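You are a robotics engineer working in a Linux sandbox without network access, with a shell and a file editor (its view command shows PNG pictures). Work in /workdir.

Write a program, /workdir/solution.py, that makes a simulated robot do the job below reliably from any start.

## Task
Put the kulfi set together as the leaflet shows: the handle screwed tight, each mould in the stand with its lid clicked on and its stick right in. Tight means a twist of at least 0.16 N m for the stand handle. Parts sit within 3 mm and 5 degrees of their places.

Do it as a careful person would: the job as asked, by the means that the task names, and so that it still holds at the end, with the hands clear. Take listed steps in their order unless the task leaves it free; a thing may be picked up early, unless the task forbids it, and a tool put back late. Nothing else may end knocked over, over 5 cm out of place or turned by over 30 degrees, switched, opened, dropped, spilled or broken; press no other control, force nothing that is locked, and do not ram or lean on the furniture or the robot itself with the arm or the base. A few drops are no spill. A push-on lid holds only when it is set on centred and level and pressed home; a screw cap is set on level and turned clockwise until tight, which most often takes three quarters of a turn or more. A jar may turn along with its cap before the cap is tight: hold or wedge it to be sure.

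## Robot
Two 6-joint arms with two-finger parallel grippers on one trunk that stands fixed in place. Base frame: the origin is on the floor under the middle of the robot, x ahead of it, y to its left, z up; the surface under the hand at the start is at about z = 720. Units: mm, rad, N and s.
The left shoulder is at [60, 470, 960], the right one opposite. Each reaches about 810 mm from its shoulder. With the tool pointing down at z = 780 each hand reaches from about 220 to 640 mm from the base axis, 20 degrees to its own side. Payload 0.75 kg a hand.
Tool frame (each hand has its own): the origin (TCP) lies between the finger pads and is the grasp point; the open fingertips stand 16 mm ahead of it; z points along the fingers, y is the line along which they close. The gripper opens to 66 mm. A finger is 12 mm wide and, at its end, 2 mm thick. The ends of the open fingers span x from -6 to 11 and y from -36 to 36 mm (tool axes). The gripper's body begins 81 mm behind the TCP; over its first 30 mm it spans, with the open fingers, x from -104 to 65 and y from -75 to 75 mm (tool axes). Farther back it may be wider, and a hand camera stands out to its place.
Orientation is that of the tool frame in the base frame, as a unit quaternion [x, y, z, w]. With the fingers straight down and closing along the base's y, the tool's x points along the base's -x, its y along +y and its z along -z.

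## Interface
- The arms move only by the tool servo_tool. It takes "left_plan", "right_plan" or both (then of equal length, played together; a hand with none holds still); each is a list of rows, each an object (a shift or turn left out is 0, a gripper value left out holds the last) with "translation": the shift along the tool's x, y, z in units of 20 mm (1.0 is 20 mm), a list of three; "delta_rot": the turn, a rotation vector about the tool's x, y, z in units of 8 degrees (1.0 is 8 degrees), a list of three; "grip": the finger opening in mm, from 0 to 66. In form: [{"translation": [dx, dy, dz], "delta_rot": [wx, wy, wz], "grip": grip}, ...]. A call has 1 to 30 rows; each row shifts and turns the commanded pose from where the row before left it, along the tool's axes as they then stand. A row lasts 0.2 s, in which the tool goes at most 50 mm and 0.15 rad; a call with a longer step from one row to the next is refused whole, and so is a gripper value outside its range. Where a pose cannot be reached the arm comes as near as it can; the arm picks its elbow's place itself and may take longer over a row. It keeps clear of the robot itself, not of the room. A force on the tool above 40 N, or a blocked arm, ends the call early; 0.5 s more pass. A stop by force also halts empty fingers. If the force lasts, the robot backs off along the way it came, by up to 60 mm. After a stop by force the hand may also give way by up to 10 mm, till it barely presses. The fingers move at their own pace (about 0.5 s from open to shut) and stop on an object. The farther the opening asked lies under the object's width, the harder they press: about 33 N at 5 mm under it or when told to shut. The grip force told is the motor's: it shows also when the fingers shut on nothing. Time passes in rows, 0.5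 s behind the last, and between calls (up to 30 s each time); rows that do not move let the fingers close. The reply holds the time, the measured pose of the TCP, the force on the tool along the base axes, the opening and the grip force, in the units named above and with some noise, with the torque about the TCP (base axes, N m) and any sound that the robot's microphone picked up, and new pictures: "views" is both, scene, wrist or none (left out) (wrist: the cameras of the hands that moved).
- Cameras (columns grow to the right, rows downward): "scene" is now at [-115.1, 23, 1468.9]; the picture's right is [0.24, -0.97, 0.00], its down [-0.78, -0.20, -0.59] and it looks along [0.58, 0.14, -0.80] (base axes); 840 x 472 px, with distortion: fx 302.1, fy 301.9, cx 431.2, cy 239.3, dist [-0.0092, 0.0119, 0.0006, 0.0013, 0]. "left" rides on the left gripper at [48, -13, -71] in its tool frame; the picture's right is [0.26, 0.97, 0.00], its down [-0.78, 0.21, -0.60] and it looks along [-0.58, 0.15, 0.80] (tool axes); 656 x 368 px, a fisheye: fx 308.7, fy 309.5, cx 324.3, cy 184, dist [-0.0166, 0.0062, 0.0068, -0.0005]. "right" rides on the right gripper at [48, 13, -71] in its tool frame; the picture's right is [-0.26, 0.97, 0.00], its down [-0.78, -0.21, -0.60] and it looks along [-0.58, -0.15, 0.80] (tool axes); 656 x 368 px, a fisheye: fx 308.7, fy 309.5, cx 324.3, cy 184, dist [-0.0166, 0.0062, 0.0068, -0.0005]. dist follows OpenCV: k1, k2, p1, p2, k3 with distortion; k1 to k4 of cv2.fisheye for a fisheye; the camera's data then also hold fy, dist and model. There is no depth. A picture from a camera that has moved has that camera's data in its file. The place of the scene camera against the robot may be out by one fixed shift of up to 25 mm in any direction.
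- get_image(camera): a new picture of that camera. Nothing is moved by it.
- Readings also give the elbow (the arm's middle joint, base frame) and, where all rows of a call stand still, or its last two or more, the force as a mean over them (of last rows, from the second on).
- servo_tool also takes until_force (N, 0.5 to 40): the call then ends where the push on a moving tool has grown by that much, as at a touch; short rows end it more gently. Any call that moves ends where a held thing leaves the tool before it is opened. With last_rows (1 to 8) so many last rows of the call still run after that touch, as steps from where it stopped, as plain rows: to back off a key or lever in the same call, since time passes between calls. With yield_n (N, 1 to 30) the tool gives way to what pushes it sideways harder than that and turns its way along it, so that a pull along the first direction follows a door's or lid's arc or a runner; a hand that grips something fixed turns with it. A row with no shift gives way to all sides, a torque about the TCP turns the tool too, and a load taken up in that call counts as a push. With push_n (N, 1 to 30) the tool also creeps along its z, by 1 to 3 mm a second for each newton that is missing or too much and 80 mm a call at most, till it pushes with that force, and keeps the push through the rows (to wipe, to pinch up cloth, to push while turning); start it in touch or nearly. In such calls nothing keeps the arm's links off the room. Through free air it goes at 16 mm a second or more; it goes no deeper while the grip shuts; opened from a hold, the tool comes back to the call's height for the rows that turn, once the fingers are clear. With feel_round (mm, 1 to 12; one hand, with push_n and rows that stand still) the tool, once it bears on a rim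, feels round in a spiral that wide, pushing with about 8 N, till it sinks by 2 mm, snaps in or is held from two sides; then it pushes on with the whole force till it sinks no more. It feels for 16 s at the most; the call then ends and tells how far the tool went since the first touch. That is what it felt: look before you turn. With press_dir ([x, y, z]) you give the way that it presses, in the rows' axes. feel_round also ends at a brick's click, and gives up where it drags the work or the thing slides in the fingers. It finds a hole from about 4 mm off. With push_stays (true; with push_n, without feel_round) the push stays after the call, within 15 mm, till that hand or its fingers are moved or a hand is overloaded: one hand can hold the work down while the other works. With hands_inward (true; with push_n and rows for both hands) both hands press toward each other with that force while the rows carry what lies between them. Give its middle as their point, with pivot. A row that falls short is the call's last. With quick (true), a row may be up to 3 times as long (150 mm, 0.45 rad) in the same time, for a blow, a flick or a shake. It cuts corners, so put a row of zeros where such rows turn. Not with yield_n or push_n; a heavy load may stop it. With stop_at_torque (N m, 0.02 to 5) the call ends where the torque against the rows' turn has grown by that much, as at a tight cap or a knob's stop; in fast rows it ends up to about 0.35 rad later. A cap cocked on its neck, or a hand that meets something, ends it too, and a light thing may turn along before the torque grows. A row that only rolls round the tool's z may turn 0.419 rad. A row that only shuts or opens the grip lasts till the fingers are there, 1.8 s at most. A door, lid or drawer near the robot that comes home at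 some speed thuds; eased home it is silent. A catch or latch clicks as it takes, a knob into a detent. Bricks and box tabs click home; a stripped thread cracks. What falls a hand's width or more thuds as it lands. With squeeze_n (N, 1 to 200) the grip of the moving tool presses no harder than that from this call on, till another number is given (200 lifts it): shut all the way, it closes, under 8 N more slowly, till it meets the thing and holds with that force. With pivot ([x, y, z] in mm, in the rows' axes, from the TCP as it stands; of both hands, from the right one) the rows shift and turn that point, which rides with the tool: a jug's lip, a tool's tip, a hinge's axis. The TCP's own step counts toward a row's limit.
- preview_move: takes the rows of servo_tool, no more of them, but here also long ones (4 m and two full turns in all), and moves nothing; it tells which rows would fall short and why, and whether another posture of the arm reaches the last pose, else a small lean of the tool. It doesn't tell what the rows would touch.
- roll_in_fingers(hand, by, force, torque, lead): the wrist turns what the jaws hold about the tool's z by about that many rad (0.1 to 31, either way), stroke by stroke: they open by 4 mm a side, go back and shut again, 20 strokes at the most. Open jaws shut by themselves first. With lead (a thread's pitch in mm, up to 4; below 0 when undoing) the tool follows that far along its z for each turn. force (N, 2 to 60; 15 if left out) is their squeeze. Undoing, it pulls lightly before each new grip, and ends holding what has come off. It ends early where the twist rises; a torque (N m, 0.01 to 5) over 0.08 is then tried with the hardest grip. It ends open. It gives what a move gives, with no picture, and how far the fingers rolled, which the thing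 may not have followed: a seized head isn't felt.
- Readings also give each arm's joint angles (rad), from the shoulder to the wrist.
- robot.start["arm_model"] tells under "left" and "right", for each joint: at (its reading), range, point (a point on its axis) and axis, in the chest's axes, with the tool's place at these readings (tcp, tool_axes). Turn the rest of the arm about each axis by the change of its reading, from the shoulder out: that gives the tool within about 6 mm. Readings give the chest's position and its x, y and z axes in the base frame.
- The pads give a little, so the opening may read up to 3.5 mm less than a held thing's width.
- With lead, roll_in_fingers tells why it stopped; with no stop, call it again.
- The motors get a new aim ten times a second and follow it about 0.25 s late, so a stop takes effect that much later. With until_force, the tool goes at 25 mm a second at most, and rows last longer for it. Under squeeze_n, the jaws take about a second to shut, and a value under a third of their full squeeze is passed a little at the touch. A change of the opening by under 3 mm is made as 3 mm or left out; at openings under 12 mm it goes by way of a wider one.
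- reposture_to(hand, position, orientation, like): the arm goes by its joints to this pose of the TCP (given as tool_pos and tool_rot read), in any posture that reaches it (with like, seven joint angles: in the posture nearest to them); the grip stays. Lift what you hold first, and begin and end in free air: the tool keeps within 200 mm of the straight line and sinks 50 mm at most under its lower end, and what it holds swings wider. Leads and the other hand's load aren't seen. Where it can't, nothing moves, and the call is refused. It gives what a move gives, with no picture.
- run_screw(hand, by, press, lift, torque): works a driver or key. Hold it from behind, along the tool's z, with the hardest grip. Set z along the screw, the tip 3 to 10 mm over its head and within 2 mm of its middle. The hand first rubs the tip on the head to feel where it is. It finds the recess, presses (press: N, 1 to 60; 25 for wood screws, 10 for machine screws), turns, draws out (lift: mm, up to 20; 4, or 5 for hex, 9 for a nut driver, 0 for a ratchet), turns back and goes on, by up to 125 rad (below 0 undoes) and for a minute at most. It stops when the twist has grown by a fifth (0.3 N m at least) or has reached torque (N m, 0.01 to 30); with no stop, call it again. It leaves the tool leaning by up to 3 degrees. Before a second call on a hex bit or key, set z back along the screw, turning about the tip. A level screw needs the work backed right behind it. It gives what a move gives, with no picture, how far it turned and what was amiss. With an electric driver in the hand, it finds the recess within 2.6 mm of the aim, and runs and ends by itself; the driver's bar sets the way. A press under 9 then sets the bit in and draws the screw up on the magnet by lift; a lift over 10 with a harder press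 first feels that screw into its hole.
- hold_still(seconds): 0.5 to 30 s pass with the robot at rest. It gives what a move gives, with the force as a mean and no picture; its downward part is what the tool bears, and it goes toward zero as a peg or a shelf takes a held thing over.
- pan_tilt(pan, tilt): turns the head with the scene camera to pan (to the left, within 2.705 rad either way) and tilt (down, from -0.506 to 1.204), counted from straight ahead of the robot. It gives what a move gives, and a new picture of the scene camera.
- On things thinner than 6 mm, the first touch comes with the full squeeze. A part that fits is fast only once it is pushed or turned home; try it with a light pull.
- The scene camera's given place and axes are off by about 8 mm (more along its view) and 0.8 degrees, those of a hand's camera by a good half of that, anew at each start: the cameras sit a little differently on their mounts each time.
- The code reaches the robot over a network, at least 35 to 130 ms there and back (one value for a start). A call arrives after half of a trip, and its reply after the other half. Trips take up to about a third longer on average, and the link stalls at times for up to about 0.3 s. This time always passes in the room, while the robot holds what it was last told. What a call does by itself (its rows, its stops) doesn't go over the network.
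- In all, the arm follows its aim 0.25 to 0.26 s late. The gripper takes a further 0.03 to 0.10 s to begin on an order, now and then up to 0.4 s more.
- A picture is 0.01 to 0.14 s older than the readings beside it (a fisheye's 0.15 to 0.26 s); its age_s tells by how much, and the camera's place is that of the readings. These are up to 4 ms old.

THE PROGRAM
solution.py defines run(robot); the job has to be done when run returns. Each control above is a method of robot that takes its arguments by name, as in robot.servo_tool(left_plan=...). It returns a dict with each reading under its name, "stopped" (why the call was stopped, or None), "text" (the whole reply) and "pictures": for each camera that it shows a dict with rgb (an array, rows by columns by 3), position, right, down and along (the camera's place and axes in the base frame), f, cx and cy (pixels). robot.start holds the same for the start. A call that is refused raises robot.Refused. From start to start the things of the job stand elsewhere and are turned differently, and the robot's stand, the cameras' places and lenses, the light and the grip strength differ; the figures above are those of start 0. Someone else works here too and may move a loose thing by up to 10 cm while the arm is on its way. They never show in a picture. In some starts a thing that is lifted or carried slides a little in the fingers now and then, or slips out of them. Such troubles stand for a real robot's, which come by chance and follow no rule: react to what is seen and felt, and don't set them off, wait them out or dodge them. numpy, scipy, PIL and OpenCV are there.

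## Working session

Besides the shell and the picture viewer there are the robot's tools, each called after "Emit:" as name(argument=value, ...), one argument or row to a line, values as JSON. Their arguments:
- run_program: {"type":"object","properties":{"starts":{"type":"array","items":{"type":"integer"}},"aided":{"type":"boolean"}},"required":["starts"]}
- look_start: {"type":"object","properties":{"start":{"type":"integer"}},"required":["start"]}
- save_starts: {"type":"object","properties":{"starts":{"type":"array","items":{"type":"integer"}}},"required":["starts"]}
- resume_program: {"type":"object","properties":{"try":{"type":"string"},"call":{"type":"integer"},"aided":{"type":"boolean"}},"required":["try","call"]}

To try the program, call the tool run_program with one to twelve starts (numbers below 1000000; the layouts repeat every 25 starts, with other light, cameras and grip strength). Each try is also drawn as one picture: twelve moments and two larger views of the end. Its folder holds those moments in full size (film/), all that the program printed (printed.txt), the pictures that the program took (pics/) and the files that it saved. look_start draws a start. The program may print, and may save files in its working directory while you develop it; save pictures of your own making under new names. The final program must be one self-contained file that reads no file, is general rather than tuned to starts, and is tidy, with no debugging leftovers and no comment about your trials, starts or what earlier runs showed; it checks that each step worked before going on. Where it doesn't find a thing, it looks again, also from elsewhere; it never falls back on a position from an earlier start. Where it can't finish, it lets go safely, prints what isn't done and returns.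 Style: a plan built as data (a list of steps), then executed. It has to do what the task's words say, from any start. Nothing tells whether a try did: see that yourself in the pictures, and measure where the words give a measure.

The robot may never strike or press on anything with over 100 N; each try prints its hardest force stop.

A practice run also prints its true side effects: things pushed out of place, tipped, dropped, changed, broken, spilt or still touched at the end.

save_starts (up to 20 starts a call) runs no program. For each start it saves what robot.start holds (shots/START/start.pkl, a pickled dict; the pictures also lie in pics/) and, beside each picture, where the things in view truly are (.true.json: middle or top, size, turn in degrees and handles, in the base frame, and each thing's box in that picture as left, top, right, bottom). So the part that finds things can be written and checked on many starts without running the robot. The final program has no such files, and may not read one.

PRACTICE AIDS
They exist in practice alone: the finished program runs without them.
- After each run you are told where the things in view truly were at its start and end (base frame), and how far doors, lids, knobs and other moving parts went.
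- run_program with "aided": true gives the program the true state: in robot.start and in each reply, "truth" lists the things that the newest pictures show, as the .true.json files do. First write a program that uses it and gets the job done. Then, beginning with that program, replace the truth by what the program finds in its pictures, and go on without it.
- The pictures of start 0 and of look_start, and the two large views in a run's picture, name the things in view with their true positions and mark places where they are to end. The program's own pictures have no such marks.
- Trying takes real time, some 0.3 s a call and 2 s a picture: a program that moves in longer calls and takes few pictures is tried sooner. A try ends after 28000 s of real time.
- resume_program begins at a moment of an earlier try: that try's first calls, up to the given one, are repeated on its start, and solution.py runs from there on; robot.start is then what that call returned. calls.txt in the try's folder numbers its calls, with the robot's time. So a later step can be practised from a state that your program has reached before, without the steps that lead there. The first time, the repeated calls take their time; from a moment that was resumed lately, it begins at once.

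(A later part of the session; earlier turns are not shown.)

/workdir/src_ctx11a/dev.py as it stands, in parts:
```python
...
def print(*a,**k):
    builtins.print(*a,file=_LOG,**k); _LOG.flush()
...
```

Emit:
run_program(
  starts=[115,116,117,118,120,121,122,124,125,127,128,129],
)

```text
start 115: the program ran to its end; ended at 1004 s after 608 calls; force stops 0; side effects: none; picture: runs/046_start115/film.png
truly, at the start (base frame, mm): kulfi stand middle [465.0, -92.0, 754.0], turned -80.0 degrees; kulfi mould middle [304.0, -31.0, 765.0], turned -114.0 degrees; kulfi stick middle [543.0, -269.0, 785.0], turned -76.0 degrees; kulfi mould middle [403.0, 66.0, 765.0], turned -96.0 degrees; kulfi stick middle [555.0, -318.0, 785.0], turned -76.0 degrees; kulfi mould middle [579.0, 32.0, 765.0], turned 1.0 degrees; kulfi stick middle [566.0, -367.0, 785.0], turned -76.0 degrees; kulfi mould middle [577.0, 187.0, 765.0], turned 105.0 degrees; kulfi stick middle [576.0, -415.0, 785.0], turned -76.0 degrees; mould lid middle [277.0, -183.0, 731.0], turned -121.0 degrees; mould lid middle [302.0, -318.0, 731.0], turned -53.0 degrees; mould lid middle [457.0, -224.0, 731.0], turned -104.0 degrees; mould lid middle [392.0, -349.0, 731.0], turned -84.0 degrees; stand handle middle [445.0, 129.0, 785.0], turned -69.0 degrees; stick block middle [560.0, -341.0, 740.0], turned -76.0 degrees
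truly, at the end (base frame, mm): kulfi stand middle [336.0, -54.0, 754.0], turned -91.0 degrees; kulfi mould middle [293.0, -96.0, 773.0], turned -65.0 degrees; kulfi stick middle [380.0, -14.0, 811.0], turned -46.0 degrees; kulfi mould middle [379.0, -13.0, 773.0], turned 145.0 degrees; kulfi stick middle [377.0, -97.0, 811.0], turned 17.0 degrees; kulfi mould middle [378.0, -97.0, 773.0], turned -133.0 degrees; kulfi stick middle [295.0, -12.0, 811.0], turned 19.0 degrees; kulfi mould middle [295.0, -12.0, 773.0], turned 89.0 degrees; kulfi stick middle [293.0, -96.0, 811.0], turned 10.0 degrees; mould lid middle [378.0, -97.0, 818.0], turned -137.0 degrees; mould lid middle [379.0, -13.0, 818.0], turned 144.0 degrees; mould lid middle [295.0, -12.0, 818.0], turned -170.0 degrees; mould lid middle [293.0, -96.0, 818.0], turned -64.0 degrees; stand handle middle [336.0, -54.0, 839.0], turned -113.0 degrees; stick block middle [560.0, -341.0, 740.0], turned -77.0 degrees
The kulfi set is put together.

start 116: the program ran to its end; ended at 997 s after 613 calls; force stops 0; side effects: none; picture: runs/046_start116/film.png
truly, at the start (base frame, mm): kulfi stand middle [357.0, -123.0, 754.0], turned -29.0 degrees; kulfi mould middle [312.0, 159.0, 765.0], turned -157.0 degrees; kulfi stick middle [540.0, -320.0, 785.0], turned -136.0 degrees; kulfi mould middle [390.0, 250.0, 765.0], turned 95.0 degrees; kulfi stick middle [504.0, -354.0, 785.0], turned -136.0 degrees; kulfi mould middle [420.0, 119.0, 765.0], turned 68.0 degrees; kulfi stick middle [468.0, -389.0, 785.0], turned -136.0 degrees; kulfi mould middle [477.0, 238.0, 765.0], turned -104.0 degrees; kulfi stick middle [431.0, -422.0, 785.0], turned -136.0 degrees; mould lid middle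 [276.0, -271.0, 731.0], turned -89.0 degrees; mould lid middle [252.0, -362.0, 731.0], turned -77.0 degrees; mould lid middle [352.0, -286.0, 731.0], turned -85.0 degrees; mould lid middle [328.0, -367.0, 731.0], turned -107.0 degrees; stand handle middle [576.0, 33.0, 785.0], turned -75.0 degrees; stick block middle [487.0, -371.0, 740.0], turned -136.0 degrees
truly, at the end (base frame, mm): kulfi stand middle [310.0, -24.0, 754.0], turned 27.0 degrees; kulfi mould middle [292.0, -81.0, 773.0], turned 48.0 degrees; kulfi stick middle [367.0, -43.0, 811.0], turned -6.0 degrees; kulfi mould middle [330.0, 32.0, 773.0], turned -32.0 degrees; kulfi stick middle [330.0, 32.0, 811.0], turned -53.0 degrees; kulfi mould middle [254.0, -5.0, 773.0], turned 139.0 degrees; kulfi stick middle [254.0, -6.0, 811.0], turned -125.0 degrees; kulfi mould middle [367.0, -43.0, 773.0], turned 31.0 degrees; kulfi stick middle [292.0, -80.0, 811.0], turned -47.0 degrees; mould lid middle [254.0, -5.0, 818.0], turned -154.0 degrees; mould lid middle [292.0, -81.0, 818.0], turned -131.0 degrees; mould lid middle [330.0, 32.0, 818.0], turned 141.0 degrees; mould lid middle [367.0, -43.0, 818.0], turned 32.0 degrees; stand handle middle [310.0, -24.0, 839.0], turned -56.0 degrees; stick block middle [487.0, -370.0, 740.0], turned -136.0 degrees
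The kulfi set is put together.

start 117: the program ran to its end; ended at 1028 s after 620 calls; force stops 0; side effects: none; picture: runs/046_start117/film.png
truly, at the start (base frame, mm): kulfi stand middle [489.0, 58.0, 754.0], turned 101.0 degrees; kulfi mould middle [371.0, 225.0, 765.0], turned -93.0 degrees; kulfi stick middle [623.0, -138.0, 785.0], turned -125.0 degrees; kulfi mould middle [575.0, 363.0, 765.0], turned -106.0 degrees; kulfi stick middle [594.0, -179.0, 785.0], turned -125.0 degrees; kulfi mould middle [467.0, 202.0, 765.0], turned 70.0 degrees; kulfi stick middle [565.0, -220.0, 785.0], turned -125.0 degrees; kulfi mould middle [676.0, 186.0, 765.0], turned 84.0 degrees; kulfi stick middle [536.0, -258.0, 785.0], turned -125.0 degrees; mould lid middle [342.0, -151.0, 731.0], turned -120.0 degrees; mould lid middle [316.0, -290.0, 731.0], turned -106.0 degrees; mould lid middle [445.0, -162.0, 731.0], turned -83.0 degrees; mould lid middle [445.0, -242.0, 731.0], turned -67.0 degrees; stand handle middle [628.0, 75.0, 785.0], turned -101.0 degrees
truly, at the end (base frame, mm): kulfi stand middle [337.0, -30.0, 754.0], turned -5.0 degrees; kulfi mould middle [299.0, 16.0, 773.0], turned -18.0 degrees; kulfi stick middle [375.0, -75.0, 811.0], turned -76.0 degrees; kulfi mould middle [375.0, -76.0, 773.0], turned 73.0 degrees; kulfi stick middle [292.0, -68.0, 811.0], turned -93.0 degrees; kulfi mould middle [382.0, 9.0, 773.0], turned 38.0 degrees; kulfi stick middle [382.0, 9.0, 811.0], turned 108.0 degrees; kulfi mould middle [291.0, -68.0, 773.0], turned 106.0 degrees; kulfi stick middle [298.0, 16.0, 811.0], turned 132.0 degrees; mould lid middle [382.0, 9.0, 818.0], turned 60.0 degrees; mould lid middle [299.0, 16.0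, 818.0], turned 171.0 degrees; mould lid middle [291.0, -68.0, 818.0], turned -58.0 degrees; mould lid middle [375.0, -75.0, 818.0], turned -23.0 degrees; stand handle middle [337.0, -30.0, 839.0], turned 120.0 degrees
The kulfi set is put together.

start 118: the program ran to its end; ended at 1172 s after 728 calls; force stops 0; side effects: none; picture: runs/046_start118/film.png
truly, at the start (base frame, mm): kulfi stand middle [573.0, 94.0, 754.0], turned -159.0 degrees; kulfi mould middle [421.0, 83.0, 765.0], turned 56.0 degrees; kulfi stick middle [636.0, -50.0, 785.0], turned -81.0 degrees; kulfi mould middle [423.0, 399.0, 765.0], turned 29.0 degrees; kulfi stick middle [644.0, -99.0, 785.0], turned -81.0 degrees; kulfi mould middle [364.0, 189.0, 765.0], turned -59.0 degrees; kulfi stick middle [652.0, -149.0, 785.0], turned -81.0 degrees; kulfi mould middle [421.0, 271.0, 765.0], turned 160.0 degrees; kulfi stick middle [657.0, -197.0, 785.0], turned -81.0 degrees; mould lid middle [400.0, -115.0, 731.0], turned -63.0 degrees; mould lid middle [426.0, -196.0, 731.0], turned -94.0 degrees; mould lid middle [402.0, 4.0, 731.0], turned -74.0 degrees; mould lid middle [516.0, -118.0, 731.0], turned -46.0 degrees; stand handle middle [613.0, 291.0, 785.0], turned -106.0 degrees; stick block middle [647.0, -123.0, 740.0], turned -81.0 degrees
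truly, at the end (base frame, mm): kulfi stand middle [371.0, 2.0, 754.0], turned 81.0 degrees; kulfi mould middle [419.0, 37.0, 773.0], turned -67.0 degrees; kulfi stick middle [322.0, -33.0, 811.0], turned -31.0 degrees; kulfi mould middle [337.0, 50.0, 773.0], turned 51.0 degrees; kulfi stick middle [336.0, 50.0, 811.0], turned 133.0 degrees; kulfi mould middle [406.0, -46.0, 773.0], turned -159.0 degrees; kulfi stick middle [419.0, 37.0, 811.0], turned 69.0 degrees; kulfi mould middle [323.0, -32.0, 773.0], turned -130.0 degrees; kulfi stick middle [406.0, -46.0, 811.0], turned 76.0 degrees; mould lid middle [419.0, 37.0, 818.0], turned 71.0 degrees; mould lid middle [323.0, -32.0, 818.0], turned -76.0 degrees; mould lid middle [337.0, 50.0, 818.0], turned -43.0 degrees; mould lid middle [406.0, -46.0, 818.0], turned 22.0 degrees; stand handle middle [371.0, 2.0, 839.0], turned 122.0 degrees
set the handle on the stand: the handle does not go in
click lid 3 on: the lid is not where it was
The kulfi set is put together.

start 120: the program ran to its end; ended at 1090 s after 669 calls; force stops 0; side effects: none; picture: runs/046_start120/film.png
truly, at the start (base frame, mm): kulfi stand middle [432.0, -42.0, 754.0], turned 71.0 degrees; kulfi mould middle [404.0, 110.0, 765.0], turned -106.0 degrees; kulfi stick middle [521.0, -293.0, 785.0], turned -98.0 degrees; kulfi mould middle [359.0, 271.0, 765.0], turned -120.0 degrees; kulfi stick middle [514.0, -342.0, 785.0], turned -98.0 degrees; kulfi mould middle [537.0, 113.0, 765.0], turned -72.0 degrees; kulfi stick middle [507.0, -392.0, 785.0], turned -98.0 degrees; kulfi mould middle [485.0, 218.0, 765.0], turned 100.0 degrees; kulfi stick middle [498.0, -440.0, 785.0], turned -98.0 degrees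; mould lid middle [283.0, -164.0, 731.0], turned -98.0 degrees; mould lid middle [356.0, -229.0, 731.0], turned -130.0 degrees; mould lid middle [443.0, -214.0, 731.0], turned -124.0 degrees; mould lid middle [416.0, -334.0, 731.0], turned -115.0 degrees; stand handle middle [588.0, 34.0, 785.0], turned -76.0 degrees; stick block middle [510.0, -365.0, 740.0], turned -98.0 degrees; leaflet middle [741.0, -144.0, 853.0], turned -85.0 degrees
truly, at the end (base frame, mm): kulfi stand middle [338.0, -21.0, 754.0], turned -47.0 degrees; kulfi mould middle [278.0, -19.0, 773.0], turned -47.0 degrees; kulfi stick middle [397.0, -23.0, 811.0], turned 65.0 degrees; kulfi mould middle [341.0, 39.0, 773.0], turned -131.0 degrees; kulfi stick middle [277.0, -19.0, 811.0], turned -78.0 degrees; kulfi mould middle [397.0, -23.0, 773.0], turned 150.0 degrees; kulfi stick middle [334.0, -81.0, 811.0], turned -41.0 degrees; kulfi mould middle [335.0, -81.0, 773.0], turned 137.0 degrees; kulfi stick middle [341.0, 39.0, 811.0], turned 116.0 degrees; mould lid middle [397.0, -23.0, 818.0], turned 33.0 degrees; mould lid middle [278.0, -19.0, 818.0], turned -177.0 degrees; mould lid middle [335.0, -81.0, 818.0], turned -104.0 degrees; mould lid middle [341.0, 39.0, 818.0], turned 84.0 degrees; stand handle middle [338.0, -21.0, 839.0], turned 139.0 degrees; stick block middle [511.0, -366.0, 740.0], turned -98.0 degrees
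set the handle on the stand: the stand is not where it was
put mould 4 in the stand: the stand is no longer in the fingers
The kulfi set is put together.

start 121: the program ran to its end; ended at 1225 s after 765 calls; force stops 0; side effects: none; picture: runs/046_start121/film.png
truly, at the start (base frame, mm): kulfi stand middle [488.0, -43.0, 754.0], turned -151.0 degrees; kulfi mould middle [311.0, 12.0, 765.0], turned 53.0 degrees; kulfi stick middle [507.0, -258.0, 785.0], turned -85.0 degrees; kulfi mould middle [364.0, 138.0, 765.0], turned -26.0 degrees; kulfi stick middle [511.0, -308.0, 785.0], turned -85.0 degrees; kulfi mould middle [462.0, 136.0, 765.0], turned -151.0 degrees; kulfi stick middle [515.0, -358.0, 785.0], turned -85.0 degrees; kulfi mould middle [395.0, 224.0, 765.0], turned -99.0 degrees; kulfi stick middle [518.0, -407.0, 785.0], turned -85.0 degrees; mould lid middle [261.0, -223.0, 731.0], turned -136.0 degrees; mould lid middle [206.0, -325.0, 731.0], turned -103.0 degrees; mould lid middle [420.0, -211.0, 731.0], turned -118.0 degrees; mould lid middle [358.0, -356.0, 731.0], turned -78.0 degrees; stand handle middle [570.0, 116.0, 785.0], turned -103.0 degrees; stick block middle [513.0, -332.0, 740.0], turned -85.0 degrees; leaflet middle [746.0, -222.0, 853.0], turned -96.0 degrees
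truly, at the end (base frame, mm): kulfi stand middle [335.0, -33.0, 754.0], turned 171.0 degrees; kulfi mould middle [383.0, 2.0, 773.0], turned 56.0 degrees; kulfi stick middle [300.0, 16.0, 811.0], turned 178.0 degrees; kulfi mould middle [287.0, -68.0, 773.0], turned 37.0 degrees; kulfi stick middle [287.0, -68.0, 811.0], turned -113.0 degrees; kulfi mould middle [300.0, 16.0, 773.0], turned -167.0 degrees; kulfi stick middle [383.0, 3.0, 811.0], turned -110.0 degrees; kulfi mould middle [369.0, -81.0, 773.0], turned 103.0 degrees; kulfi stick middle [369.0, -82.0, 811.0], turned 1.0 degrees; mould lid middle [369.0, -81.0, 818.0], turned -96.0 degrees; mould lid middle [287.0, -68.0, 818.0], turned 66.0 degrees; mould lid middle [300.0, 16.0, 818.0], turned 122.0 degrees; mould lid middle [383.0, 2.0, 818.0], turned 132.0 degrees; stand handle middle [335.0, -33.0, 839.0], turned -134.0 degrees; stick block middle [512.0, -332.0, 740.0], turned -85.0 degrees
set the handle on the stand: the handle does not go in
The kulfi set is put together.

start 122: the program ran to its end; ended at 1090 s after 663 calls; force stops 0; side effects: none; picture: runs/046_start122/film.png
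truly, at the start (base frame, mm): kulfi stand middle [472.0, 11.0, 754.0], turned 5.0 degrees; kulfi mould middle [310.0, 112.0, 765.0], turned 8.0 degrees; kulfi stick middle [611.0, -152.0, 785.0], turned -87.0 degrees; kulfi mould middle [339.0, 286.0, 765.0], turned 66.0 degrees; kulfi stick middle [614.0, -202.0, 785.0], turned -87.0 degrees; kulfi mould middle [585.0, 121.0, 765.0], turned 82.0 degrees; kulfi stick middle [617.0, -252.0, 785.0], turned -87.0 degrees; kulfi mould middle [461.0, 239.0, 765.0], turned -19.0 degrees; kulfi stick middle [618.0, -300.0, 785.0], turned -87.0 degrees; mould lid middle [410.0, -127.0, 731.0], turned -102.0 degrees; mould lid middle [390.0, -257.0, 731.0], turned -88.0 degrees; mould lid middle [503.0, -120.0, 731.0], turned -82.0 degrees; mould lid middle [474.0, -249.0, 731.0], turned -86.0 degrees; stand handle middle [563.0, 238.0, 785.0], turned -104.0 degrees; stick block middle [615.0, -225.0, 740.0], turned -87.0 degrees
truly, at the end (base frame, mm): kulfi stand middle [351.0, 8.0, 754.0], turned 130.0 degrees; kulfi mould middle [411.0, 2.0, 773.0], turned 116.0 degrees; kulfi stick middle [346.0, -51.0, 811.0], turned -61.0 degrees; kulfi mould middle [356.0, 67.0, 773.0], turned -179.0 degrees; kulfi stick middle [411.0, 2.0, 811.0], turned 132.0 degrees; kulfi mould middle [346.0, -51.0, 773.0], turned 167.0 degrees; kulfi stick middle [292.0, 13.0, 811.0], turned -158.0 degrees; kulfi mould middle [292.0, 13.0, 773.0], turned 25.0 degrees; kulfi stick middle [356.0, 67.0, 811.0], turned 136.0 degrees; mould lid middle [292.0, 13.0, 818.0], turned -172.0 degrees; mould lid middle [411.0, 2.0, 818.0], turned 134.0 degrees; mould lid middle [346.0, -51.0, 818.0], turned -27.0 degrees; mould lid middle [356.0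, 67.0, 818.0], turned -165.0 degrees; stand handle middle [351.0, 8.0, 839.0], turned 3.0 degrees
click lid 2 on: the lid is not where it was
The kulfi set is put together.

start 124: the program ran to its end; ended at 1171 s after 698 calls; force stops 1, the hardest at 40 N; side effects: none; picture: runs/046_start124/film.png
truly, at the start (base frame, mm): kulfi stand middle [540.0, -8.0, 754.0], turned -117.0 degrees; kulfi mould middle [511.0, 235.0, 765.0], turned -47.0 degrees; kulfi stick middle [582.0, -221.0, 785.0], turned -147.0 degrees; kulfi mould middle [516.0, 311.0, 765.0], turned 136.0 degrees; kulfi stick middle [540.0, -248.0, 785.0], turned -147.0 degrees; kulfi mould middle [566.0, 131.0, 765.0], turned 65.0 degrees; kulfi stick middle [498.0, -275.0, 785.0], turned -147.0 degrees; kulfi mould middle [679.0, 233.0, 765.0], turned -83.0 degrees; kulfi stick middle [455.0, -300.0, 785.0], turned -147.0 degrees; mould lid middle [413.0, 40.0, 731.0], turned -155.0 degrees; mould lid middle [311.0, -111.0, 731.0], turned -123.0 degrees; mould lid middle [427.0, -97.0, 731.0], turned -95.0 degrees; mould lid middle [399.0, -178.0, 731.0], turned -135.0 degrees; stand handle middle [700.0, 111.0, 785.0], turned -146.0 degrees; stick block middle [520.0, -261.0, 740.0], turned -147.0 degrees
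truly, at the end (base frame, mm): kulfi stand middle [326.0, -50.0, 754.0], turned 14.0 degrees; kulfi mould middle [357.0, 1.0, 773.0], turned -166.0 degrees; kulfi stick middle [274.0, -19.0, 811.0], turned 173.0 degrees; kulfi mould middle [295.0, -100.0, 773.0], turned -77.0 degrees; kulfi stick middle [294.0, -100.0, 811.0], turned -134.0 degrees; kulfi mould middle [377.0, -81.0, 773.0], turned -141.0 degrees; kulfi stick middle [358.0, 2.0, 811.0], turned -135.0 degrees; kulfi mould middle [275.0, -19.0, 773.0], turned -144.0 degrees; kulfi stick middle [377.0, -80.0, 811.0], turned -178.0 degrees; mould lid middle [357.0, 1.0, 818.0], turned 102.0 degrees; mould lid middle [377.0, -81.0, 818.0], turned 149.0 degrees; mould lid middle [275.0, -19.0, 818.0], turned -124.0 degrees; mould lid middle [295.0, -100.0, 818.0], turned -136.0 degrees; stand handle middle [326.0, -50.0, 839.0], turned -16.0 degrees; stick block middle [519.0, -261.0, 740.0], turned -147.0 degrees
set the handle on the stand: the lid is not where it was
set the handle on the stand: stopped in row 6 (right hand): the force on the tool passed its limit at 40 N (the readings are from after the stop); the commanded pose is now the measured one
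The kulfi set is put together.

start 125: the program ran to its end; ended at 990 s after 577 calls; force stops 0; side effects: none; picture: runs/046_start125/film.png
truly, at the start (base frame, mm): kulfi stand middle [466.0, 189.0, 754.0], turned -113.0 degrees; kulfi mould middle [270.0, 291.0, 765.0], turned 1.0 degrees; kulfi stick middle [603.0, 35.0, 785.0], turned -121.0 degrees; kulfi mould middle [276.0, 373.0, 765.0], turned 137.0 degrees; kulfi stick middle [578.0, -8.0, 785.0], turned -121.0 degrees; kulfi mould middle [392.0, 331.0, 765.0], turned -141.0 degrees; kulfi stick middle [552.0, -51.0, 785.0], turned -121.0 degrees; kulfi mould middle [349.0, 504.0, 765.0], turned 122.0 degrees; kulfi stick middle [525.0, -92.0, 785.0], turned -121.0 degrees; mould lid middle [269.0, 37.0, 731.0], turned -55.0 degrees; mould lid middle [286.0, -73.0, 731.0], turned -88.0 degrees; mould lid middle [400.0, 4.0, 731.0], turned -97.0 degrees; mould lid middle [412.0, -134.0, 731.0], turned -80.0 degrees; stand handle middle [540.0, 377.0, 785.0], turned -69.0 degrees; stick block middle [565.0, -28.0, 740.0], turned -121.0 degrees
truly, at the end (base frame, mm): kulfi stand middle [343.0, 4.0, 754.0], turned -55.0 degrees; kulfi mould middle [284.0, 14.0, 773.0], turned 133.0 degrees; kulfi stick middle [353.0, 63.0, 811.0], turned -162.0 degrees; kulfi mould middle [401.0, -8.0, 773.0], turned 160.0 degrees; kulfi stick middle [401.0, -7.0, 811.0], turned -54.0 degrees; kulfi mould middle [331.0, -55.0, 773.0], turned -120.0 degrees; kulfi stick middle [284.0, 14.0, 811.0], turned -127.0 degrees; kulfi mould middle [353.0, 63.0, 773.0], turned 115.0 degrees; kulfi stick middle [332.0, -55.0, 811.0], turned -106.0 degrees; mould lid middle [284.0, 14.0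, 818.0], turned 27.0 degrees; mould lid middle [401.0, -8.0, 818.0], turned -151.0 degrees; mould lid middle [353.0, 63.0, 818.0], turned -138.0 degrees; mould lid middle [331.0, -55.0, 818.0], turned -76.0 degrees; stand handle middle [343.0, 4.0, 839.0], turned -34.0 degrees
The kulfi set is put together.

start 127: the program ran to its end; ended at 1078 s after 651 calls; force stops 0; side effects: none; picture: runs/046_start127/film.png
truly, at the start (base frame, mm): kulfi stand middle [489.0, -39.0, 754.0], turned 45.0 degrees; kulfi mould middle [306.0, 56.0, 765.0], turned 157.0 degrees; kulfi stick middle [506.0, -232.0, 785.0], turned -76.0 degrees; kulfi mould middle [401.0, 279.0, 765.0], turned 91.0 degrees; kulfi stick middle [518.0, -280.0, 785.0], turned -76.0 degrees; kulfi mould middle [357.0, 114.0, 765.0], turned 83.0 degrees; kulfi stick middle [530.0, -329.0, 785.0], turned -76.0 degrees; kulfi mould middle [505.0, 214.0, 765.0], turned 108.0 degrees; kulfi stick middle [539.0, -377.0, 785.0], turned -76.0 degrees; mould lid middle [292.0, -109.0, 731.0], turned -96.0 degrees; mould lid middle [259.0, -195.0, 731.0], turned -95.0 degrees; mould lid middle [361.0, -182.0, 731.0], turned -86.0 degrees; mould lid middle [344.0, -273.0, 731.0], turned -80.0 degrees; stand handle middle [551.0, 118.0, 785.0], turned -129.0 degrees; stick block middle [523.0, -303.0, 740.0], turned -76.0 degrees
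truly, at the end (base frame, mm): kulfi stand middle [327.0, -17.0, 754.0], turned -104.0 degrees; kulfi mould middle [378.0, 13.0, 773.0], turned -64.0 degrees; kulfi stick middle [378.0, 13.0, 811.0], turned 95.0 degrees; kulfi mould middle [296.0, 34.0, 773.0], turned 145.0 degrees; kulfi stick middle [358.0, -68.0, 811.0], turned -17.0 degrees; kulfi mould middle [276.0, -49.0, 773.0], turned -168.0 degrees; kulfi stick middle [276.0, -49.0, 811.0], turned -30.0 degrees; kulfi mould middle [358.0, -68.0, 773.0], turned -124.0 degrees; kulfi stick middle [296.0, 34.0, 811.0], turned 145.0 degrees; mould lid middle [358.0, -68.0, 818.0], turned -34.0 degrees; mould lid middle [296.0, 34.0, 818.0], turned -36.0 degrees; mould lid middle [276.0, -49.0, 818.0], turned -113.0 degrees; mould lid middle [378.0, 13.0, 818.0], turned 98.0 degrees; stand handle middle [327.0, -17.0, 839.0], turned 18.0 degrees; stick block middle [522.0, -304.0, 740.0], turned -76.0 degrees
set the handle on the stand: the handle does not go in
The kulfi set is put together.

start 128: the program ran to its end; ended at 1026 s after 635 calls; force stops 0; side effects: none; picture: runs/046_start128/film.png
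truly, at the start (base frame, mm): kulfi stand middle [488.0, -33.0, 754.0], turned -125.0 degrees; kulfi mould middle [452.0, 236.0, 765.0], turned -30.0 degrees; kulfi stick middle [614.0, -193.0, 785.0], turned -89.0 degrees; kulfi mould middle [524.0, 328.0, 765.0], turned -165.0 degrees; kulfi stick middle [614.0, -243.0, 785.0], turned -89.0 degrees; kulfi mould middle [443.0, 118.0, 765.0], turned 176.0 degrees; kulfi stick middle [615.0, -293.0, 785.0], turned -89.0 degrees; kulfi mould middle [614.0, 177.0, 765.0], turned 97.0 degrees; kulfi stick middle [613.0, -342.0, 785.0], turned -89.0 degrees; mould lid middle [289.0, -108.0, 731.0], turned -106.0 degrees; mould lid middle [311.0, -251.0, 731.0], turned -120.0 degrees; mould lid middle [362.0, -162.0, 731.0], turned -72.0 degrees; mould lid middle [447.0, -282.0, 731.0], turned -109.0 degrees; stand handle middle [688.0, 38.0, 785.0], turned -109.0 degrees; stick block middle [614.0, -267.0, 740.0], turned -89.0 degrees
truly, at the end (base frame, mm): kulfi stand middle [358.0, -15.0, 754.0], turned -123.0 degrees; kulfi mould middle [369.0, -74.0, 773.0], turned 33.0 degrees; kulfi stick middle [369.0, -75.0, 811.0], turned -63.0 degrees; kulfi mould middle [415.0, -3.0, 773.0], turned 56.0 degrees; kulfi stick middle [299.0, -27.0, 811.0], turned -134.0 degrees; kulfi mould middle [346.0, 43.0, 773.0], turned 121.0 degrees; kulfi stick middle [415.0, -3.0, 811.0], turned 137.0 degrees; kulfi mould middle [299.0, -27.0, 773.0], turned 91.0 degrees; kulfi stick middle [346.0, 43.0, 811.0], turned 148.0 degrees; mould lid middle [299.0, -27.0, 818.0], turned 11.0 degrees; mould lid middle [346.0, 43.0, 818.0], turned 122.0 degrees; mould lid middle [369.0, -74.0, 818.0], turned -5.0 degrees; mould lid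 middle [415.0, -3.0, 818.0], turned 56.0 degrees; stand handle middle [358.0, -15.0, 839.0], turned 150.0 degrees
The kulfi set is put together.

start 129: the program ran to its end; ended at 1024 s after 647 calls; force stops 0; side effects: none; picture: runs/046_start129/film.png
truly, at the start (base frame, mm): kulfi stand middle [482.0, -86.0, 754.0], turned -14.0 degrees; kulfi mould middle [339.0, 42.0, 765.0], turned -82.0 degrees; kulfi stick middle [456.0, -326.0, 785.0], turned -69.0 degrees; kulfi mould middle [385.0, 113.0, 765.0], turned -163.0 degrees; kulfi stick middle [474.0, -373.0, 785.0], turned -69.0 degrees; kulfi mould middle [508.0, 40.0, 765.0], turned -169.0 degrees; kulfi stick middle [492.0, -420.0, 785.0], turned -69.0 degrees; kulfi mould middle [566.0, 138.0, 765.0], turned 55.0 degrees; kulfi stick middle [507.0, -466.0, 785.0], turned -69.0 degrees; mould lid middle [279.0, -137.0, 731.0], turned -101.0 degrees; mould lid middle [296.0, -302.0, 731.0], turned -78.0 degrees; mould lid middle [460.0, -232.0, 731.0], turned -114.0 degrees; mould lid middle [379.0, -285.0, 731.0], turned -100.0 degrees; stand handle middle [603.0, 37.0, 785.0], turned -118.0 degrees; stick block middle [482.0, -395.0, 740.0], turned -69.0 degrees; leaflet middle [738.0, -110.0, 853.0], turned -103.0 degrees
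truly, at the end (base frame, mm): kulfi stand middle [344.0, -22.0, 754.0], turned 164.0 degrees; kulfi mould middle [315.0, 30.0, 773.0], turned 178.0 degrees; kulfi stick middle [372.0, -75.0, 811.0], turned -8.0 degrees; kulfi mould middle [396.0, 6.0, 773.0], turned 79.0 degrees; kulfi stick middle [291.0, -51.0, 811.0], turned -38.0 degrees; kulfi mould middle [291.0, -52.0, 773.0], turned -44.0 degrees; kulfi stick middle [316.0, 30.0, 811.0], turned 170.0 degrees; kulfi mould middle [372.0, -75.0, 773.0], turned 175.0 degrees; kulfi stick middle [396.0, 6.0, 811.0], turned -175.0 degrees; mould lid middle [396.0, 6.0, 818.0], turned 38.0 degrees; mould lid middle [372.0, -75.0, 818.0], turned 5.0 degrees; mould lid middle [291.0, -52.0, 818.0], turned -135.0 degrees; mould lid middle [315.0, 30.0, 818.0], turned -168.0 degrees; stand handle middle [344.0, -22.0, 839.0], turned 24.0 degrees; stick block middle [482.0, -396.0, 740.0], turned -69.0 degrees
The kulfi set is put together.
```

```bash
cd /workdir
cat > t57.py <<'E'
import numpy as np
D={115:((336,-54,-91),[(293,-96),(379,-13),(378,-97),(295,-12)],[(378,-97),(379,-13),(295,-12),(293,-96)],[(380,-14),(377,-97),(295,-12),(293,-96)]),
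116:((310,-24,27),[(292,-81),(330,32),(254,-5),(367,-43)],[(254,-5),(292,-81),(330,32),(367,-43)],[(367,-43),(330,32),(254,-6),(292,-80)]),
117:((337,-30,-5),[(299,16),(375,-76),(382,9),(291,-68)],[(382,9),(299,16),(291,-68),(375,-75)],[(375,-75),(292,-68),(382,9),(298,16)]),
118:((371,2,81),[(419,37),(337,50),(406,-46),(323,-32)],[(419,37),(323,-32),(337,50),(406,-46)],[(322,-33),(336,50),(419,37),(406,-46)]),
120:((338,-21,-47),[(278,-19),(341,39),(397,-23),(335,-81)],[(397,-23),(278,-19),(335,-81),(341,39)],[(397,-23),(277,-19),(334,-81),(341,39)]),
121:((335,-33,171),[(383,2),(287,-68),(300,16),(369,-81)],[(369,-81),(287,-68),(300,16),(383,2)],[(300,16),(287,-68),(383,3),(369,-82)]),
122:((351,8,130),[(411,2),(356,67),(346,-51),(292,13)],[(292,13),(411,2),(346,-51),(356,67)],[(346,-51),(411,2),(292,13),(356,67)]),
124:((326,-50,14),[(357,1),(295,-100),(377,-81),(275,-19)],[(357,1),(377,-81),(275,-19),(295,-100)],[(274,-19),(294,-100),(358,2),(377,-80)]),
125:((343,4,-55),[(284,14),(401,-8),(331,-55),(353,63)],[(284,14),(401,-8),(353,63),(331,-55)],[(353,63),(401,-7),(284,14),(332,-55)]),
127:((327,-17,-104),[(378,13),(296,34),(276,-49),(358,-68)],[(358,-68),(296,34),(276,-49),(378,13)],[(378,13),(358,-68),(276,-49),(296,34)]),
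128:((358,-15,-123),[(369,-74),(415,-3),(346,43),(299,-27)],[(299,-27),(346,43),(369,-74),(415,-3)],[(369,-75),(299,-27),(415,-3),(346,43)]),
129:((344,-22,164),[(315,30),(396,6),(291,-52),(372,-75)],[(396,6),(372,-75),(291,-52),(315,30)],[(372,-75),(291,-51),(316,30),(396,6)])}
for n,((x,y,a),*P) in D.items():
    t=np.radians(a+45+90*np.arange(4)); S=np.c_[x+60*np.cos(t),y+60*np.sin(t)]
    out=[]
    for p in P:
        d=np.linalg.norm(np.array(p)[:,None]-S,axis=2); out.append((round(d.min(1).max(),1),len(set(d.argmin(1)))))
    print(n,out)
E
python3 t57.py; ls runs/046_start124; grep -n -i -B8 -A3 -E "stop" runs/046_start124/calls.txt | cut -c1-150 | head -40; tail -5 runs/046_start124/printed.txt
```

```text
115 [(np.float64(1.3), 4), (np.float64(1.3), 4), (np.float64(1.9), 4)]
116 [(np.float64(1.8), 4), (np.float64(1.8), 4), (np.float64(1.8), 4)]
117 [(np.float64(1.1), 4), (np.float64(1.1), 4), (np.float64(1.1), 4)]
118 [(np.float64(1.4), 4), (np.float64(1.4), 4), (np.float64(0.6), 4)]
120 [(np.float64(1.0), 4), (np.float64(1.0), 4), (np.float64(1.9), 4)]
121 [(np.float64(1.4), 4), (np.float64(1.4), 4), (np.float64(1.3), 4)]
122 [(np.float64(0.8), 4), (np.float64(0.8), 4), (np.float64(0.8), 4)]
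124 [(np.float64(1.4), 4), (np.float64(1.4), 4), (np.float64(1.8), 4)]
125 [(np.float64(1.9), 4), (np.float64(1.9), 4), (np.float64(1.2), 4)]
127 [(np.float64(1.2), 4), (np.float64(1.2), 4), (np.float64(1.2), 4)]
128 [(np.float64(1.8), 4), (np.float64(1.8), 4), (np.float64(2.0), 4)]
129 [(np.float64(1.2), 4), (np.float64(1.2), 4), (np.float64(1.2), 4)]
calls.txt
film
film.png
pics
printed.txt
solution.py
set the handle on the stand: the lid is not where it was
set the handle on the stand: stopped in row 6 (right hand): the force on the tool passed its limit at 40 N (the readings are from after the stop); the commanded pose is now the measured one
The kulfi set is put together.
```

View /workdir/runs/046_start120/film.png

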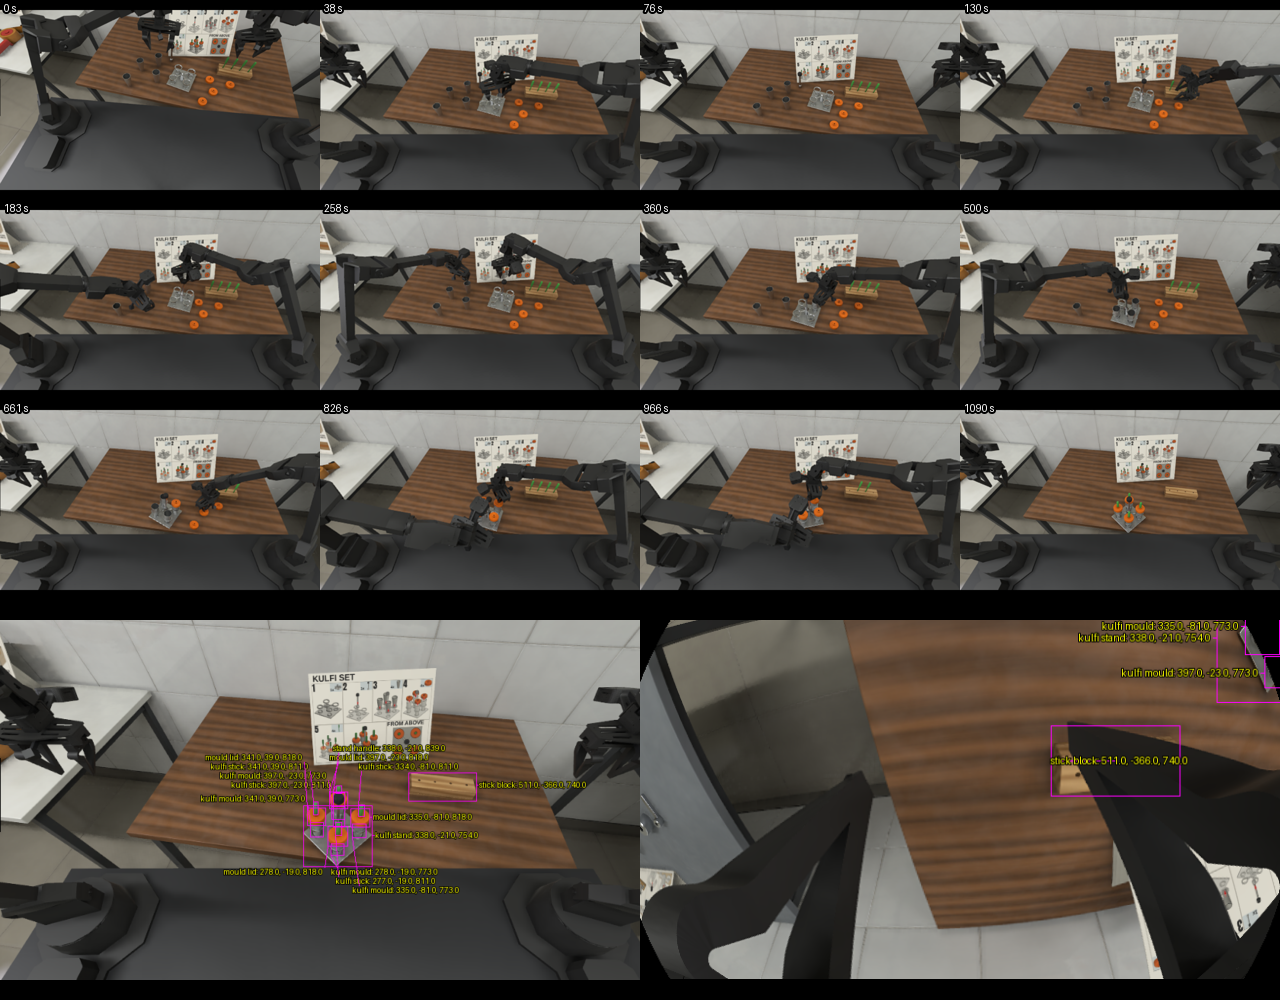

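```bash
cd /workdir && grep -n reposture runs/046_start124/calls.txt | cut -c1-100 | head; sed -n 1,3p runs/046_start124/calls.txt | cut -c1-150; grep -n reposture runs/046_start120/calls.txt | cut -c1-100 | head; cmp solution.py solution_046.py && echo same
```

```text
1:1 0.9 s reposture_to
2:2 1.7 s reposture_to
68:68 132.0 s reposture_to
180:180 331.8 s reposture_to
191:191 350.5 s reposture_to
1 0.9 s reposture_to
2 1.7 s reposture_to
3 5.9 s servo_tool
1:1 0.9 s reposture_to
2:2 1.6 s reposture_to
108:108 225.1 s reposture_to
117:117 245.8 s reposture_to
same
```

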